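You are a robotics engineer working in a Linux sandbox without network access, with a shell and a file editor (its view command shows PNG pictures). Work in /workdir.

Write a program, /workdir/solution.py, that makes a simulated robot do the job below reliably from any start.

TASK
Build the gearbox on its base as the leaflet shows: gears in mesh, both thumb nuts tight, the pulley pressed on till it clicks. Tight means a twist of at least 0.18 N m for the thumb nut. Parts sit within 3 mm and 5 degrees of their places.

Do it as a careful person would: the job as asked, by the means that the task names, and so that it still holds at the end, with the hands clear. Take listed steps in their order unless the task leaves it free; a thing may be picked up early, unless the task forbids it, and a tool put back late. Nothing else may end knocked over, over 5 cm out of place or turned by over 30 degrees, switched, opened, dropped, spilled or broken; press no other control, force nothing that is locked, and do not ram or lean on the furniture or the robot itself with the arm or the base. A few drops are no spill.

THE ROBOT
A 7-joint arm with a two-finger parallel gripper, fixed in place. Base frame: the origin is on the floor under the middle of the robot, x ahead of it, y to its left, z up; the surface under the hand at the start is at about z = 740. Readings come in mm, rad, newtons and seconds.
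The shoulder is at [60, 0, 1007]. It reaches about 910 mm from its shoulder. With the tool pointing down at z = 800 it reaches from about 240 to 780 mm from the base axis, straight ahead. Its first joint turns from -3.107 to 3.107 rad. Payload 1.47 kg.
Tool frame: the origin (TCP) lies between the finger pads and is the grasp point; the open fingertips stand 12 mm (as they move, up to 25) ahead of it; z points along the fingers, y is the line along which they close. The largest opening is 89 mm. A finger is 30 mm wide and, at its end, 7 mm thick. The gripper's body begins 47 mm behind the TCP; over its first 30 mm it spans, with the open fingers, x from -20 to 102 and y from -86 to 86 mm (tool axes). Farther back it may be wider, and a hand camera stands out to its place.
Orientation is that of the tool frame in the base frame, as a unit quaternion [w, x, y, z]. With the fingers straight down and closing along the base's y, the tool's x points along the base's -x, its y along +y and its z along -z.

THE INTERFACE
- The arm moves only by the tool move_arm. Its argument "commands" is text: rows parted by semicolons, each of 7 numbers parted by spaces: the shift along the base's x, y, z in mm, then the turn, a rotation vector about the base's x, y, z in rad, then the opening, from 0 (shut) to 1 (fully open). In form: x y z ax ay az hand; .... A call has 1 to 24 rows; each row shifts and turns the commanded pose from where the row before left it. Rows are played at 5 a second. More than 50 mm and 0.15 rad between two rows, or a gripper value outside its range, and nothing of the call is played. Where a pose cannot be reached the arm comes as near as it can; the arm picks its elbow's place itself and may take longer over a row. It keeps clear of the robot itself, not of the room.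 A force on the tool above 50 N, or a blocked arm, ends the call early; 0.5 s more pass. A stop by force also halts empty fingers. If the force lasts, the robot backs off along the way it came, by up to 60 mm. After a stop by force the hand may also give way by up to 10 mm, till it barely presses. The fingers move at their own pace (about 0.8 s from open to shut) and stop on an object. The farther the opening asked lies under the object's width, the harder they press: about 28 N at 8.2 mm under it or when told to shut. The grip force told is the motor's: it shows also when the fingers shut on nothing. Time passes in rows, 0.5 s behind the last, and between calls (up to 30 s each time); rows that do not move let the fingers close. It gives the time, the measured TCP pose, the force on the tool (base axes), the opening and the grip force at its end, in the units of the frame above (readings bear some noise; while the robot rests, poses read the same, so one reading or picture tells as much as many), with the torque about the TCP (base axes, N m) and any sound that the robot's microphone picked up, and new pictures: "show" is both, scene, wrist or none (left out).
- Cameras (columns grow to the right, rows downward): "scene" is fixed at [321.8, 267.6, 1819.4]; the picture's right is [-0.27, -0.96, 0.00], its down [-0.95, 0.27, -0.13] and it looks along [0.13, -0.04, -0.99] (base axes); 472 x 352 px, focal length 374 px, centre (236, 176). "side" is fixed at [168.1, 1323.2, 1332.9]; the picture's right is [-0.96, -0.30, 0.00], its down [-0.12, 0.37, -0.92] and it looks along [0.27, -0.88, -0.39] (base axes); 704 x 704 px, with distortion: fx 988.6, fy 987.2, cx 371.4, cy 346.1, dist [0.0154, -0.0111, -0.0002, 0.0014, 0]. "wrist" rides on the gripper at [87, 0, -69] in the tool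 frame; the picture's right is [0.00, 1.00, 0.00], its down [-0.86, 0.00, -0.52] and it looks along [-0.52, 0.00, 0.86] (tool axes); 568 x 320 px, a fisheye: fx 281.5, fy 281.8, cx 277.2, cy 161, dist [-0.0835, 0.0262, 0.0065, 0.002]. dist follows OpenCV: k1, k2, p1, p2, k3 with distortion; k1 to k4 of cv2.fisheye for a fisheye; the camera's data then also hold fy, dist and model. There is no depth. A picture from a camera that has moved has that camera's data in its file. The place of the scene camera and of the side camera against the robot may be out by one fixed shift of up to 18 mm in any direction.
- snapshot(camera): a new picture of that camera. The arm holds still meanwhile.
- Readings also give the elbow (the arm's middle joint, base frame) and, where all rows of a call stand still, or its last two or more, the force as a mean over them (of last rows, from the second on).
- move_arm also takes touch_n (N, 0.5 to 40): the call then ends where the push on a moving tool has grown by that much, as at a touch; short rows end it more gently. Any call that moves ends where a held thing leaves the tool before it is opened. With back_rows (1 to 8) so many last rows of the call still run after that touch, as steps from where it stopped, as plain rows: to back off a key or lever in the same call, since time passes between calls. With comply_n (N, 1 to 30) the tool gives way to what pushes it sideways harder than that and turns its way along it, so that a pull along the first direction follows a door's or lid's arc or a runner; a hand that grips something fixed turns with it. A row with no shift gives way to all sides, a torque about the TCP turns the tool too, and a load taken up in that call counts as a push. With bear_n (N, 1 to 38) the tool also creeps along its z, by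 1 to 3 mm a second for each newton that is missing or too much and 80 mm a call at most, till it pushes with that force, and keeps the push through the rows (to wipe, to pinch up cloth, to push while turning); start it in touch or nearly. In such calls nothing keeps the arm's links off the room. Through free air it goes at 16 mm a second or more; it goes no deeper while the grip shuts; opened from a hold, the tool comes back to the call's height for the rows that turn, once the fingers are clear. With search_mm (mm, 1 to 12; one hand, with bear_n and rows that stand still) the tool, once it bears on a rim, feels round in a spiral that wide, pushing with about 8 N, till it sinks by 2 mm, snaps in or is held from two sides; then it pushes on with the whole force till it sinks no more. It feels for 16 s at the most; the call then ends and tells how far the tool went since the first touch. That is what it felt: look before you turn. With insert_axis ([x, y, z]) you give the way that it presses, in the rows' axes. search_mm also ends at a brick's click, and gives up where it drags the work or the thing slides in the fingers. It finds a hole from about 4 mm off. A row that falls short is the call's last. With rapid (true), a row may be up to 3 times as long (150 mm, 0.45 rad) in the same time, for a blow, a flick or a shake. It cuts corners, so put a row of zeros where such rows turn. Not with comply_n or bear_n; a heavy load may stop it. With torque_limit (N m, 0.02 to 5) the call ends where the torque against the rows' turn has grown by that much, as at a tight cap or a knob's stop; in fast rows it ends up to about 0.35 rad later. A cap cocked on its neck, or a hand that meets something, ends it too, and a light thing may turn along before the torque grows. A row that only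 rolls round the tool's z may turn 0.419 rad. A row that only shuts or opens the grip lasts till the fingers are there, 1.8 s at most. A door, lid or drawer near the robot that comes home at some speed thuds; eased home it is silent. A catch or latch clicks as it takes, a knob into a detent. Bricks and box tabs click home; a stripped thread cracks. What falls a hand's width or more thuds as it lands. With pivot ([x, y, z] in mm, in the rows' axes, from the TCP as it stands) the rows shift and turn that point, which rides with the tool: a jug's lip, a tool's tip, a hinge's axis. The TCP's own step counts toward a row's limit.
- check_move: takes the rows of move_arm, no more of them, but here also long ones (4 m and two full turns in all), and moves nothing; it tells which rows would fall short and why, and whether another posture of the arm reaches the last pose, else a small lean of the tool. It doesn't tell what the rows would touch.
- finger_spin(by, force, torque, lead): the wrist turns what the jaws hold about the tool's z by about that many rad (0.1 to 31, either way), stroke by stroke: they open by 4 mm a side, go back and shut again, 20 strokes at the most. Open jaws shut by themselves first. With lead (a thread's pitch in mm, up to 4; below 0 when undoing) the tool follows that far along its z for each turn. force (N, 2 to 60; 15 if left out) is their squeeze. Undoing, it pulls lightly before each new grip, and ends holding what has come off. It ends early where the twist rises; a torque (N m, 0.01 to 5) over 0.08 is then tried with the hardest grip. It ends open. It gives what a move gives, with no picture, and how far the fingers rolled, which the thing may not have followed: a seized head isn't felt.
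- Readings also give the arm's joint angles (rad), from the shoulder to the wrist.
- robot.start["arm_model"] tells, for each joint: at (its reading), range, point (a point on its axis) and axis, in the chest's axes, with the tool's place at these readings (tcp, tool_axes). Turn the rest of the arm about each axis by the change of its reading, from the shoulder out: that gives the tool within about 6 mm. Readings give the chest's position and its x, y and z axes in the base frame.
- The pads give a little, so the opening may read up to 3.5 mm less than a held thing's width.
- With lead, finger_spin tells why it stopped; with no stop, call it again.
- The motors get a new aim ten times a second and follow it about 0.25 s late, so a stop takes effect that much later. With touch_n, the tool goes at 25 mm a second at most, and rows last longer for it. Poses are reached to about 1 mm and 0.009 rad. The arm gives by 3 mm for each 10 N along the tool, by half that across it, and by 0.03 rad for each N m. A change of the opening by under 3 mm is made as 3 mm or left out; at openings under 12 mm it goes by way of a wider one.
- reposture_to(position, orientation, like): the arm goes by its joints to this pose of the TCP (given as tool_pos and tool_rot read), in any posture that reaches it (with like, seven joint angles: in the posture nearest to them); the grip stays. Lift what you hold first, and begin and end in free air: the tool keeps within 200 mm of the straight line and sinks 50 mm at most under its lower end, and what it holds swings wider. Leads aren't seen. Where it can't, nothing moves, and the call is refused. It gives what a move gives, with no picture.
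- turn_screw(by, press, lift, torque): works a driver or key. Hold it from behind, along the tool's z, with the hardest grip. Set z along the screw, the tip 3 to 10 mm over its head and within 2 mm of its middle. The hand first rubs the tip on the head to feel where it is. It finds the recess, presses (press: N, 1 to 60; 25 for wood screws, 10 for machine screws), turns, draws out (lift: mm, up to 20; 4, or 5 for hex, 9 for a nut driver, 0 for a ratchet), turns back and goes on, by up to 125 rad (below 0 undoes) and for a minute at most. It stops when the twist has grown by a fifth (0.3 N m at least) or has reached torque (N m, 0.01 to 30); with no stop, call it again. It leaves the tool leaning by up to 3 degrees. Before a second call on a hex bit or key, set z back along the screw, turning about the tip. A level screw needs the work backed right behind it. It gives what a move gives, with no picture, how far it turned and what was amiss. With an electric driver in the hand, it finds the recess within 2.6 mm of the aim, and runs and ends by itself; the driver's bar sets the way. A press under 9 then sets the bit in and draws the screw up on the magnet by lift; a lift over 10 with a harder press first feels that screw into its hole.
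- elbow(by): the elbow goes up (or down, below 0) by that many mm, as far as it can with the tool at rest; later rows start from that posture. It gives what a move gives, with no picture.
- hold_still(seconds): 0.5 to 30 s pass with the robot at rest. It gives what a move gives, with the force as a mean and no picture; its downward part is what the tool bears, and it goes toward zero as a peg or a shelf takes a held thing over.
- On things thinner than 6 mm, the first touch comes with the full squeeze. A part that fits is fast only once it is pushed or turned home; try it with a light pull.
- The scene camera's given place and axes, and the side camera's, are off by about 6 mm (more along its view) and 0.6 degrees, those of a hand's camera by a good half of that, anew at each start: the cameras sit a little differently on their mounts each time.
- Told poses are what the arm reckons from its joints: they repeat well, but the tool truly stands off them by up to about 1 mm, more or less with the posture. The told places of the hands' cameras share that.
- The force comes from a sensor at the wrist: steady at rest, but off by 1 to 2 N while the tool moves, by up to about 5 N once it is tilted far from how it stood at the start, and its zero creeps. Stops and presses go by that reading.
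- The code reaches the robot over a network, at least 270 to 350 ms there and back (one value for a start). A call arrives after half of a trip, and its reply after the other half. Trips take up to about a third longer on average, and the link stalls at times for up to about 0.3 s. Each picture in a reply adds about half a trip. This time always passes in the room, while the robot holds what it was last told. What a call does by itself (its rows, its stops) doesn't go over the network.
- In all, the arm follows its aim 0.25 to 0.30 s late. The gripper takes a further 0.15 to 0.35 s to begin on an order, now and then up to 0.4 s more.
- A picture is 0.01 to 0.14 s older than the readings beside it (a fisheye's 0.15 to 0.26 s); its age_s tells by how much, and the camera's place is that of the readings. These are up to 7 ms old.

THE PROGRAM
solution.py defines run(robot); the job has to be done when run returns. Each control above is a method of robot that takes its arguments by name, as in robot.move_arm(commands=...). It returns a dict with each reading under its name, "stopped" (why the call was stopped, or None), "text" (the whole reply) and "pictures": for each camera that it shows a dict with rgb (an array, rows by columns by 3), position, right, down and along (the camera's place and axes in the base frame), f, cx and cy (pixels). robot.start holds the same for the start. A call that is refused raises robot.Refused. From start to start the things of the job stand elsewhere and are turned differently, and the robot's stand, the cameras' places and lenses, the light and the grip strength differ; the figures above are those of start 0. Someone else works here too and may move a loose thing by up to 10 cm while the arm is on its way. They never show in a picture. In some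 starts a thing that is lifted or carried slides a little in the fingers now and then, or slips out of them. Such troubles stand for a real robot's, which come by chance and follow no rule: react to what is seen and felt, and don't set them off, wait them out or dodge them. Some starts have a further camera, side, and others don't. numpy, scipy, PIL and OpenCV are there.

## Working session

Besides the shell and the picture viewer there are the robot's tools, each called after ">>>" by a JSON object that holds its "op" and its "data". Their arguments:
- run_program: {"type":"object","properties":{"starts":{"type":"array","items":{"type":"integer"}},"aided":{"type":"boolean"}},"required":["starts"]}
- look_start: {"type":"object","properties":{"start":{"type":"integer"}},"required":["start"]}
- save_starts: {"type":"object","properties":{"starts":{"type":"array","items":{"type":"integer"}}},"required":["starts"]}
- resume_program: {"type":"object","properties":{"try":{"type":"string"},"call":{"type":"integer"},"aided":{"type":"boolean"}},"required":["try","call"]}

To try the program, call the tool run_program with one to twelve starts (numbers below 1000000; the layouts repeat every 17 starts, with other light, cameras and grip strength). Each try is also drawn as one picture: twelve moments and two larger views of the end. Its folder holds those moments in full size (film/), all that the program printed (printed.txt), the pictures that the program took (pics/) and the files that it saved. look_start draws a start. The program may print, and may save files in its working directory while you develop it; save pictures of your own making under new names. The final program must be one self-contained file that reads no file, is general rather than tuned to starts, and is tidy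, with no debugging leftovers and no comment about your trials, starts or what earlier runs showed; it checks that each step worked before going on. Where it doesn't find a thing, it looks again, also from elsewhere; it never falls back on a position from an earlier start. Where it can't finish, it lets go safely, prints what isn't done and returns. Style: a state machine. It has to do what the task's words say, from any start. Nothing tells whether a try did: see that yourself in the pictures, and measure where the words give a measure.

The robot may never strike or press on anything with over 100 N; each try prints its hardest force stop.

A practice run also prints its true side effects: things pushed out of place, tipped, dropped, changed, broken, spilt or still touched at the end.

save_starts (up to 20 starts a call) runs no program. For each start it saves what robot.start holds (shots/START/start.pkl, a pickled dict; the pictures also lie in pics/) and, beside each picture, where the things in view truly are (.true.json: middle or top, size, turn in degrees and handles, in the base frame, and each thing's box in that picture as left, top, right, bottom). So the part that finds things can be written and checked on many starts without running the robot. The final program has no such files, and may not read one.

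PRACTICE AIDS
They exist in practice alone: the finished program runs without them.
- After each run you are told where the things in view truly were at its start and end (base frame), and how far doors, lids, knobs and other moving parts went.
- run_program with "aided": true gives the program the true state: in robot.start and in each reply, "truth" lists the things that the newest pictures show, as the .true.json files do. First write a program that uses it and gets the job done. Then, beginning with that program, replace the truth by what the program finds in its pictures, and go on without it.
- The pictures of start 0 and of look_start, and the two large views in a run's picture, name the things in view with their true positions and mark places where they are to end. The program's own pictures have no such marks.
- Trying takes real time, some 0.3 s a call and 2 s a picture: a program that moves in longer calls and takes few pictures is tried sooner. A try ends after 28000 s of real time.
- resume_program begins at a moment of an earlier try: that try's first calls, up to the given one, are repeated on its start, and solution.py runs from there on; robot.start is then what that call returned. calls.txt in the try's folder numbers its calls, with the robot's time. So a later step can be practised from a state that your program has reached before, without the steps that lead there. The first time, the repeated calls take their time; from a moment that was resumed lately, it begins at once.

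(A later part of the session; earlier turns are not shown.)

View /workdir/view/a.png

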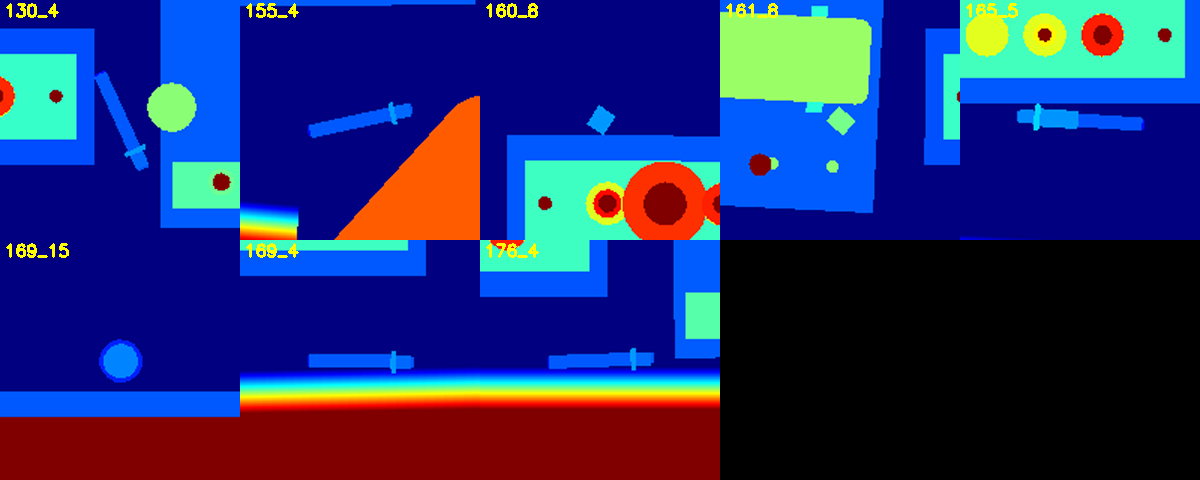

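```bash
cd /workdir && ls && wc -l src/* && cat dev/build.sh && cat src/p1_geometry.py src/p2_shapes.py
```

```text
bak
dev
pics
runs
shots
solution.py
src
start0
view
   327 src/p1_geometry.py
   218 src/p2_shapes.py
   410 src/p3_vision.py
   136 src/p4_bench.py
   137 src/p5_arm.py
   219 src/p6_plan.py
   570 src/p7_build.py
  2017 total
#!/bin/bash
# build.sh final | [dev files]
cd /workdir
if [ "$1" == final ]; then cat src/p*.py > solution.py; else cat src/p*.py "$@" dev/spy.py > solution.py; fi
python3 -c "import ast;ast.parse(open('/workdir/solution.py').read())" && wc -l solution.py
date
"""Builds the gearbox of the leaflet with the wrist camera and the wrist force sensor.

Lengths are in mm, angles in rad, forces in N. A tool pose is a TCP position, a heading (the
compass direction of the camera side of the hand) and a pitch (0 with the fingers straight down).
"""
import contextlib
import itertools
import math
from collections import Counter
from dataclasses import dataclass, field
from enum import Enum, auto
from functools import cached_property, lru_cache

import cv2
import numpy as np
from scipy.optimize import minimize
from scipy.spatial.transform import Rotation

# ---------------------------------------------------------------- geometry

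X, Y, UP = np.eye(3)
ORIGIN = np.zeros(3)
DEG = math.pi / 180
TABLE_Z = 740.0


def vec(*values):
    return np.array(values, float)


def norm(v):
    return np.linalg.norm(v, axis=-1)


def unit(v):
    return v / (np.linalg.norm(v, axis=-1, keepdims=True) + 1e-12)


def dot(a, b):
    return np.sum(a * b, -1)


def rot(rotation_vector):
    return Rotation.from_rotvec(rotation_vector).as_matrix()


def rotvec(matrix):
    return Rotation.from_matrix(matrix).as_rotvec()


def wrap(angle, period=2 * math.pi):
    return (angle + period / 2) % period - period / 2


def compass(angle):
    """Level unit vectors at these angles from the x axis."""
    return np.stack([np.cos(angle), np.sin(angle), np.zeros_like(angle, float)], -1)


def bearing_of(v):
    return math.atan2(v[1], v[0])


def swing(a, b):
    """The shortest rotation that takes the direction a to the direction b."""
    axis = np.cross(a, b)
    if norm(axis) < 1e-9:
        axis = 1e-9 * np.cross(a, (1.0, 0.1, 0.0))
    return rot(axis / norm(axis) * math.atan2(norm(axis), a @ b))


def disc(radius):
    return cv2.getStructuringElement(cv2.MORPH_ELLIPSE, (2 * round(radius) + 1,) * 2)


def grid(*ranges):
    return np.stack(np.meshgrid(*ranges, indexing="ij"), -1).reshape(-1, len(ranges)).astype(float)


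@dataclass(frozen=True, eq=False)
class Frame:
    """A rigid pose: an origin, and axes as columns."""
    p: np.ndarray
    R: np.ndarray = field(default_factory=lambda: np.eye(3))

    def out(self, local):
        return np.asarray(local, float) @ self.R.T + self.p

    def into(self, world):
        return (np.asarray(world, float) - self.p) @ self.R

    def __matmul__(self, other):
        return Frame(self.out(other.p), self.R @ other.R)

    def inverse(self):
        return Frame(-self.p @ self.R, self.R.T)

    def moved(self, shift=(0, 0, 0), turn=(0, 0, 0), pivot=None):
        turned, pivot = rot(turn), self.p if pivot is None else pivot
        return Frame(pivot + turned @ (self.p - pivot) + shift, turned @ self.R)

    @property
    def axis(self):
        return self.R[:, 2]

    @cached_property
    def tilt(self):
        return math.acos(np.clip(self.R[2, 2], -1, 1))

    @property
    def yaw(self):
        return bearing_of(self.R[:, 0])


# ---------------------------------------------------------------- the hand and its camera

FULL_OPENING = 88.8
CAMERA_PITCH = 0.5436
NOMINAL_MOUNT = Frame(vec(86.7, 0, -69.3), rot((0, -CAMERA_PITCH, 0)) @ rot((0, 0, math.pi / 2)))


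def tool_axes(heading, pitch=0.0):
    x = math.cos(pitch) * compass(heading) + math.sin(pitch) * UP
    z = math.sin(pitch) * compass(heading) - math.cos(pitch) * UP
    return np.column_stack([x, np.cross(z, x), z])


def tip_reach(opening):
    """How far the fingertips, which swing on 55 mm links, stand ahead of the TCP."""
    return math.sqrt(55.0 ** 2 - (opening / 2 - 9.0) ** 2) - 29.9


def finger_boxes(opening):
    """One finger as boxes (low corner, high corner) in the tool frame; the other is its mirror."""
    pad, tip = opening / 2, tip_reach(opening)
    return np.array([[(-16, pad, tip - 40), (16, pad + 6.5, tip)],
                     [(-10, pad + 6.5, tip - 40), (10, pad + 13, tip - 8)],
                     [(-14, pad + 2, tip - 70), (14, pad + 17, tip - 40)],
                     [(-12, pad + 17, tip - 80), (12, pad + 34, tip - 48)],
                     [(-8, pad + 34, tip - 95), (8, min(pad + 51, 87), tip - 57)]])


def corners(box):
    return grid(*np.transpose(box))


class View:
    """A wrist picture with its fisheye model, its pose and the pixels that the fingers leave free."""

    def __init__(self, picture, tool, opening, mount):
        self.image = np.asarray(picture["rgb"], np.float32)
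        self.smooth = cv2.GaussianBlur(self.image, (0, 0), 0.6)
        self.focal = vec(picture["f"], picture["fy"])
        self.centre = vec(picture["cx"], picture["cy"])
        self.dist = np.asarray(picture["dist"], float)
        self.tool, self.camera = tool, tool @ mount
        self.colours, self.unexplained = {}, {}
        self.size = self.image.shape[:2]
        fingers = [tool.out(corners(box) * (1, side, 1)) for box in finger_boxes(opening) for side in (-1, 1)]
        lens = self.camera.out(circle(170, 100, spacing=20)[0])
        self.free = self.silhouette([lens]) & ~self.silhouette(fingers, grow=2)

    def project(self, points):
        q = self.camera.into(points)
        off_axis = np.hypot(q[..., 0], q[..., 1]) + 1e-9
        angle = np.arctan2(off_axis, q[..., 2])
        return q[..., :2] * (angle * self._stretch(angle) / off_axis)[..., None] * self.focal + self.centre

    def _stretch(self, angle):
        k, s = self.dist, np.minimum(angle, 1.4) ** 2
        return 1 + s * (k[0] + s * (k[1] + s * (k[2] + s * k[3])))

    def _rays(self, pixels):
        xy = (np.asarray(pixels, float) - self.centre) / self.focal
        radius = angle = norm(xy) + 1e-9
        for _ in range(5):
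            angle = radius / self._stretch(angle)
        return np.concatenate([xy * (np.sin(angle) / radius)[..., None], np.cos(angle)[..., None]], -1)

    def on_level(self, pixels, z):
        ray = self._rays(pixels) @ self.camera.R.T
        return self.camera.p + ray * ((z - self.camera.p[2]) / np.minimum(ray[..., 2], -0.05))[..., None]

    def silhouette(self, solids, grow=0):
        """The pixels covered by these convex point sets."""
        mask = np.zeros(self.size, np.uint8)
        for solid in solids:
            hull = cv2.convexHull(np.round(self.project(solid) * 16).astype(np.int32))
            cv2.fillConvexPoly(mask, hull, 1, shift=4)
        return (cv2.dilate(mask, np.ones((2 * grow + 1,) * 2, np.uint8)) if grow else mask) > 0

    def beside(self, solids, grow):
        """The pixels that show none of these solids."""
        return ~self.silhouette([solid for solid in solids if self.camera.into(solid)[:, 2].min() > 20], grow)

    def hide(self, solids, grow):
        self.free = self.free & self.beside(solids, grow)

    def lookup(self, mask, pixels):
        """The mask's values at these pixels; zero beyond the picture."""
        column, row = np.moveaxis(np.round(pixels).astype(int), -1, 0)
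        inside = (row >= 2) & (row < self.size[0] - 2) & (column >= 2) & (column < self.size[1] - 2)
        return mask[row * inside, column * inside] * inside

    def sees(self, points):
        return self.lookup(self.free, self.project(points))

    def sample(self, pixels):
        """Colours at a two-dimensional array of pixels."""
        return cv2.remap(self.smooth, pixels.astype(np.float32), None, cv2.INTER_CUBIC, borderMode=cv2.BORDER_REPLICATE)

    @cached_property
    def edges(self):
        """For each of twelve directions, how near (0 to 255) each pixel is to an edge that runs that way."""
        dx, dy = (cv2.Sobel(self.smooth, -1, *order) / 4 for order in ((1, 0), (0, 1)))
        xx, yy, xy = np.sum(dx * dx, -1), np.sum(dy * dy, -1), np.sum(dx * dy, -1)
        power, normal = np.hypot(xx - yy, 2 * xy), np.arctan2(2 * xy, xx - yy) / 2
        rows, columns = np.indices(self.size, np.float32)
        beside = [cv2.remap(power, columns + side * np.cos(normal), rows + side * np.sin(normal), cv2.INTER_LINEAR) for side in (-1, 1)]
        clear = (power >= np.maximum(*beside)) * power / (power + (4 + 0.04 * norm(self.smooth)) ** 2)
        layers = [clear * np.exp(-(wrap(normal - (k + 6) * 15 * DEG, math.pi) / (20 * DEG)) ** 2) for k in range(12)]
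        return np.array([255 * cv2.GaussianBlur(cv2.dilate(layer, disc(1)), (0, 0), 0.8) * self.free for layer in layers], np.uint8)


# ---------------------------------------------------------------- fitting outlines to pictures

def match_edges(view, points, tangents, blur):
    """Looks across each model edge for a picture edge within about `blur` pixels.

    Gives for each point its sensitivity (pixels across the edge per mm of motion), the pixels it is
    off by and a weight from 0 to 1 for how clear the edge is.
    """
    across = unit(np.cross(points - view.camera.p, tangents))
    pixels, ahead, aside = view.project(np.stack([points, points + 0.1 * tangents, points + 0.1 * across]))
    along = unit(ahead - pixels)
    normal = along[:, ::-1] * (1, -1)
    sensitivity = across * (10 * np.sum((aside - pixels) * normal, 1))[:, None]
    steps = np.arange(-math.ceil(5 * blur) - 3, math.ceil(5 * blur) + 4) / 2
    line = pixels[:, None] + steps[:, None] * normal[:, None]
    left, right = (view.sample(line + side * along[:, None]) for side in (-0.5, 0.5))
    profile = (left + right) / 2
    strength = norm(profile[:, 2:] - profile[:, :-2])
    strength = np.maximum(strength - 0.7 * norm(left - right)[:, 1:-1], 0)
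    before, peak, after = strength[:, :-2], strength[:, 1:-1], strength[:, 2:]
    place = steps[2:-2] + 0.25 * (after - before) / np.maximum(2 * peak - before - after, 1e-3)
    floor = 3 + 0.04 * norm(profile[:, 2:-2])
    clear = ((peak >= before) & (peak > after)) * peak ** 2 / (peak ** 2 + floor ** 2)
    vote = clear * np.exp(-0.5 * np.minimum((place / blur) ** 2, 50))
    best = np.arange(len(points)), np.argmax(vote * np.sqrt(peak), 1)
    return sensitivity, np.where(vote[best] > 0, place[best], 0), vote[best]


def visible_outline(shape, pose, view):
    points, tangents = shape.outline(pose.into(view.camera.p))
    points, tangents = pose.out(points), tangents @ pose.R.T
    seen = view.sees(points)
    return points[seen], tangents[seen]


def sweep(shape, pose, views, shifts):
    """Tries all these small level shifts; gives the best pose and the share of its outline that lies on edges."""
    votes, count = np.zeros(len(shifts)), 5
    for view in views:
        points, tangents = visible_outline(shape, pose, view)
        pixels, ahead, *nudged = view.project(np.stack([points, points + 0.1 * tangents, points + X, points + Y]))
        direction = np.round(np.arctan2(*(ahead - pixels).T[::-1]) / (15 * DEG)).astype(int) % 12
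        column, row = (np.clip(np.c_[(nudged - pixels)[..., i].T, pixels[:, i] + 0.5] @ np.c_[shifts[:, :2], np.ones(len(shifts))].T,
                               0, view.size[1 - i] - 1).astype(np.int32) for i in (0, 1))
        votes += view.edges[direction[:, None], row, column].sum(0)
        count += len(points)
    return pose.moved(shifts[votes.argmax()]), votes.max() / 255 / count


def fit_pose(shape, pose, views, freedom, blurs=(3, 2.2, 1.5, 1, 0.8, 0.8)):
    """Moves the pose till the shape's outline lies on the pictures' edges.

    The columns of `freedom` are the allowed motions (shift, turn), each as large as it is likely to
    be. Gives the pose and the share of the outline that found an edge.
    """
    amount, score = np.zeros(freedom.shape[1]), 0.0
    for blur in blurs:
        rows, offsets, weights = [], [], []
        pivot = pose.out(shape.middle)
        for view in views:
            points, tangents = visible_outline(shape, pose, view)
            if len(points):
                sensitivity, offset, weight = match_edges(view, points, tangents, blur)
                rows.append(np.hstack([sensitivity, np.cross(points - pivot, sensitivity)]) @ freedom)
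                offsets.append(offset)
                weights.append(weight)
        if not rows:
            return pose, 0.0
        rows, offsets, weights = np.vstack(rows), np.hstack(offsets), np.hstack(weights)
        step = np.linalg.solve(rows.T * weights @ rows + np.eye(len(amount)), rows.T @ (weights * offsets) - amount)
        amount += step
        pose = pose.moved(*np.split(freedom @ step, 2), pivot)
        score = weights.sum() / (len(weights) + 5)
    return pose, score


def freedoms(shifts=(), turns=()):
    return np.array([np.r_[s, 0, 0, 0] for s in shifts] + [np.r_[0, 0, 0, t] for t in turns], float).T


def circle(radius, height, centre=(0, 0), spacing=2.0):
    angles = np.linspace(0, 2 * math.pi, max(16, int(2 * math.pi * radius / spacing)), endpoint=False)
    return radius * compass(angles) + (*centre, height), compass(angles + math.pi / 2)


def segment(a, b, spacing=2.0):
    a, b = vec(*a), vec(*b)
    count = max(1, int(norm(b - a) / spacing))
    return a + np.outer((np.arange(count) + 0.5) / count, b - a), np.tile(unit(b - a), (count, 1))


def rectangle(x0, x1, y0, y1, height, corner=1.0, spacing=3.0):
    return ([segment((x, y0 + corner, height), (x, y1 - corner, height), spacing) for x in (x0, x1)]
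            + [segment((x0 + corner, y, height), (x1 - corner, y, height), spacing / 2) for y in (y0, y1)])


def cylinder(radius, low, high, centre=(0, 0)):
    return np.vstack([circle(radius, height, centre, spacing=6)[0] for height in (low, high)])


def joined(edges):
    return tuple(np.vstack(side) for side in zip(*edges))


# ---------------------------------------------------------------- the parts of the kit

HOLE_PITCH = 38.45
STUD_Y = 80.0
STUD_TOP = 63.3
BASE_HEIGHT = 22.0
BOARD_HEIGHT = 11.0
LEAFLET_SLOPE = 60 * DEG


@dataclass(frozen=True)
class Band:
    """A cylindrical section of a part. Teeth stand on it from `root` out to `radius`."""
    radius: float
    low: float
    high: float
    painted: bool = True
    teeth: int = 0
    root: float = 0.0


class Turned:
    """A round part, as a stack of bands along z from its foot."""

    def __init__(self, name, colour, bands, bore=0.0, rings=(), either_way=False, clarity=1.0):
        self.name, self.colour, self.bands = name, colour, bands
        self.bore, self.either_way, self.clarity = bore, either_way, clarity
        self.height, self.radius = bands[-1].high, max(b.radius for b in bands)
        self.middle = vec(0, 0, self.height / 2)
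        self.is_shaft, self.collar = len(bands) > 2, max(bands, key=lambda b: b.radius)
        self.lying_tilt = math.pi / 2 + (math.atan2(self.radius - bands[-2].radius, bands[-2].high - self.collar.high) if self.is_shaft else 0)
        painted = [b for b in bands if b.painted]
        areas = [b.radius * (b.high - b.low) for b in painted]
        self.heart = UP * np.average([(b.low + b.high) / 2 for b in painted], weights=areas)
        self.paint_radius = max(6.0, np.average([b.radius for b in painted], weights=areas))
        marks = [(bore, h) for h in (0, self.height) if bore] + list(rings)
        self.rims = {side_on: joined([circle(*mark) for mark in marks] + [
            circle(b.root if b.teeth and not side_on else b.radius - 0.1, h) for b in bands for h in (b.low, b.high)]) for side_on in (False, True)}
        self.solids = [cylinder(b.radius, b.low, b.high) for b in bands]
        self.paint = [cylinder((b.radius + (b.root or b.radius)) / 2, b.low, b.high) for b in painted]
        self.unpainted = [solid for solid, b in zip(self.solids, bands) if not b.painted] + [circle(*ring)[0] for ring in rings]
        self.skin = np.vstack([circle(r, h, spacing=3)[0] for b in bands for r, h in
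                               [(b.radius, h) for h in np.linspace(b.low, b.high, 2 + int((b.high - b.low) / 6))]
                               + [(r, b.high) for r in np.arange(b.radius - 6, 3, -6)]])

    def outline(self, eye):
        """The edges that show from this place; teeth give a clean outline only from the side."""
        distance = norm(eye[:2])
        side_on = bool(distance > 1.7 * abs(eye[2] - self.heart[2]))
        edges = [self.rims[side_on]]
        for band in self.bands:
            if distance > band.radius + 1 and band.high - band.low > 3 and (side_on or not band.teeth):
                for side in (-1, 1):
                    flank = band.radius * compass(bearing_of(eye) + side * math.acos(band.radius / distance))
                    edges.append(segment(flank + UP * band.low, flank + UP * band.high, 2 * norm(eye) / distance))
        points, tangents = joined(edges)
        shown = ~self.hides(points, eye)
        return points[shown], tangents[shown]

    def hides(self, points, eye):
        ray = eye - points
        nearest = -np.sum(points[:, :2] * ray[:, :2], 1) / (np.sum(ray[:, :2] ** 2, 1) + 1e-9)
        hidden = np.zeros(len(points), bool)
        for band in self.bands:
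            a, b = ((h - points[:, 2]) / (ray[:, 2] + 1e-9) for h in (band.low + 0.05, band.high - 0.05))
            enter, leave = np.maximum(np.minimum(a, b), 0), np.minimum(np.maximum(a, b), 1)
            closest = points[:, :2] + np.clip(nearest, enter, leave)[:, None] * ray[:, :2]
            hidden |= (enter < leave) & (norm(closest) < band.radius - 0.25)
        return hidden


HOLES = [cylinder(12, -6, 6, (0, y * HOLE_PITCH)) for y in (-1, 0, 1)]


class Plate:
    """The bearing plate, lengthwise along y."""
    name, colour, either_way, is_shaft = "bearing plate", "blue", True, False
    height, radius, bore, clarity, lying_tilt = 6.0, 96.0, 0.0, 1.0, math.pi / 2
    middle = heart = vec(0, 0, 3)
    bands, unpainted = [Band(28, 0, 6)], []
    solids = paint = [np.vstack([cylinder(8, 0, 6, (x, y)) for x in (-20, 20) for y in (-85, 85)])]
    skin = grid(np.linspace(-28, 28, 11), np.linspace(-93, 93, 38), (0, 6))
    face = joined([circle(11.93, 0, (0, y * HOLE_PITCH)) for y in (-1, 0, 1)] + [circle(5.05, 0, (0, y * STUD_Y)) for y in (-1, 1)]
                  + rectangle(-28, 28, -92.8, 92.8, 0, corner=9))

    def outline(self, eye):
        return self.face[0] + UP * (5.8 if eye[2] > 3 else 0.2), self.face[1]

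    def hides(self, points, eye):
        reach = (3 - points[:, 2:]) / (eye[2] - points[:, 2:])
        crossing = points + (eye - points) * reach
        return (reach[:, 0] > 0) & (abs(crossing[:, 0]) < 30) & (abs(crossing[:, 1]) < 95)


def shaft(length, middle, painted=False):
    """The bands of an 8 mm shaft with chamfered ends around its middle bands."""
    return [Band(3, 0, 1.5, painted), Band(4, 1.5, middle[0].low, painted), *middle,
            Band(4, middle[-1].high, length - 1.5, painted), Band(3, length - 1.5, length, painted)]


BEARING = Turned("flange bearing", "red", [Band(11, 0, 5), Band(14, 5, 13)], 4.5, [(r, 13.2) for r in (6.3, 9.2, 11.05)])
PINION = Turned("pinion shaft", "gold", shaft(78, [Band(13.7, 14, 24.8, teeth=12, root=9.6), Band(6, 24.8, 51, False)]), clarity=0.65)
PLAIN_SHAFT = Turned("plain shaft", "steel", shaft(70, [Band(7, 12, 13.8)], True), clarity=0.85)
HEX_SHAFT = Turned("hex shaft", "black", shaft(84, [Band(8.5, 12, 13.8), Band(5.5, 13.8, 39.7)], True), clarity=0.8)
WIDE_SPACER = Turned("wide spacer", "green", [Band(9, 0, 12)], 7.0, either_way=True)
NARROW_SPACER = Turned("narrow spacer", "gold", [Band(7, 0, 12)], 4.3, either_way=True)
DOUBLE_GEAR = Turned("double gear", "white", [Band(28, 0, 10, teeth=26, root=23.1), Band(14, 10, 24, teeth=12, root=9.1)], 4.2, clarity=0.7)
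OUTPUT_GEAR = Turned("output gear", "orange", [Band(28, 0, 10, teeth=26, root=23.1), Band(11, 10, 24)], 5.8, clarity=0.7)
STANDOFF = Turned("long standoff", "steel", [Band(7, 0, 48)], 4.3, either_way=True)
NUT = Turned("thumb nut", "gold", [Band(8.5, 0, 5), Band(14.1, 5, 15)], 4.45)
PULLEY = Turned("pulley", "black", [Band(16, 0, 15)], 4.6, either_way=True)
PLATE = Plate()


@dataclass(frozen=True)
class Step:
    """One step of the leaflet. Heights are those of the part's foot over the deck."""
    kind: object
    y: float
    seat: float
    mouth: float  # where it enters its hole or meets its shaft
    ledges: tuple = ()  # where flats or teeth have to line up
    mate: object = None  # the gear that it meshes with
    drive: float = 0.0  # how far it is screwed or pressed on from its seat

    @property
    def home(self):
        return self.seat - self.drive


MOTOR, MIDDLE, WHEEL = HOLE_PITCH, 0.0, -HOLE_PITCH
STEPS = [
    *(Step(BEARING, y, -5, 0) for y in (MOTOR, MIDDLE, WHEEL)),
    Step(PINION, MOTOR, -4, 8), Step(PLAIN_SHAFT, MIDDLE, -4, 8), Step(HEX_SHAFT, WHEEL, -4, 8),
    Step(WIDE_SPACER, WHEEL, 10, 80), Step(DOUBLE_GEAR, MIDDLE, 10, 66, (20,), PINION),
    Step(NARROW_SPACER, MIDDLE, 34, 66), Step(OUTPUT_GEAR, WHEEL, 22, 80, (36, 34), DOUBLE_GEAR),
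    *(Step(STANDOFF, y, 0, STUD_TOP) for y in (STUD_Y, -STUD_Y)),
    Step(PLATE, MIDDLE, 48, STUD_TOP),
    Step(BEARING, MOTOR, 49, 74), Step(BEARING, MIDDLE, 49, 66), Step(BEARING, WHEEL, 49, 80),
    *(Step(NUT, y, 61, STUD_TOP, drive=7) for y in (STUD_Y, -STUD_Y)),
    Step(PULLEY, WHEEL, 64.2, 80, drive=1.5),
]


@dataclass(eq=False)
class Part:
    kind: object
    pose: Frame
    score: float = 1.0

    @property
    def centre(self):
        return self.pose.out(self.kind.middle)

    @property
    def skin(self):
        return self.pose.out(self.kind.skin)

    @property
    def solids(self):
        return [self.pose.out(solid) for solid in self.kind.solids]

    def contains(self, point):
        x, y, z = self.pose.into(point)
        if self.kind is PLATE:
            return abs(x) < 28 and abs(y) < 93 and 0 < z < 6
        return any(math.hypot(x, y) < b.radius + 2 and b.low - 2 < z < b.high + 2 for b in self.kind.bands)


class Gearbox:
    """The base with the parts built on it so far; x runs away from the label, y towards MOTOR."""
    middle = ORIGIN
    deck = joined([circle(11.93, 0, (0, y * HOLE_PITCH)) for y in (-1, 0, 1)] + rectangle(-28, 28, -92.8, 92.8, 0, corner=9))
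    label = joined(rectangle(-43, -30.66, -100.1, 100.1, -11.7, spacing=1.5))
    studs = [cylinder(4, 0, STUD_TOP, (0, y)) for y in (-STUD_Y, STUD_Y)]
    bare = [grid((-45, 45), (-105, 105), (-BASE_HEIGHT, -11.5)), grid((-28, 28), (-93, 93), (-12, 0)), *studs]
    coloured = [(bare[1], "blue"), (grid((-45, -28), (-105, 105), (-22, -9)), "gold"), (grid((28, 45), (-105, 105), (-22, -12)), "steel"),
                *((solid, "steel") for solid in studs + [grid((-45, 45), (y - 6, y + 6), (-22, -12)) for y in (-99, 99)])]

    def __init__(self):
        self.parts = []

    @property
    def solids(self):
        return self.bare + [solid for part in self.parts for solid in part.solids]

    def outline(self, eye):
        points, tangents = self.label
        crossing = points + (eye - points) * (-points[:, 2:] / (eye[2] - points[:, 2:]))
        shown = (abs(crossing[:, 0]) > 29.5) | (abs(crossing[:, 1]) > 95)
        edges = [self.deck, (points[shown], tangents[shown])]
        for part in self.parts:
            points, tangents = joined(edges)
            shown = ~part.kind.hides(points - part.pose.p, eye - part.pose.p)
            edges = [(points[shown], tangents[shown])]
            if part.kind in (BEARING, PLATE):
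                points, tangents = part.kind.outline(eye - part.pose.p)
                edges.append((points[::3] + part.pose.p, tangents[::3]))
        return joined(edges)


class Board:
    """One of the two boards that the parts are laid out on: one has a rack, the other rails and pegs."""
    middle = ORIGIN
    face = joined(rectangle(-120, 120, -100, 100, 0, spacing=6))
    slab = grid((-120, 120), (-100, 100), (-BOARD_HEIGHT, 0))
    rack = [grid((77, 107), (-92.5, 92.5), (0, 12.5))]
    rack_holes, standoff_pegs = grid([92], (-60, 0, 60), [1]), grid([92], (72, 24), [0])
    rails = [grid((-15, 55), (y - 5, y + 5), (0, 10)) for y in (-58, 58)]
    pegs = [(Turned("peg", "bench", [Band(radius, 0, height)]), Frame(vec(92, y, 0)))
            for y, radius, height in ((72, 3.7, 15), (24, 3.7, 15), (-24, 3.4, 9), (-72, 5.5, 9))]

    def outline(self, eye):
        return self.face


BOARD = Board()
```

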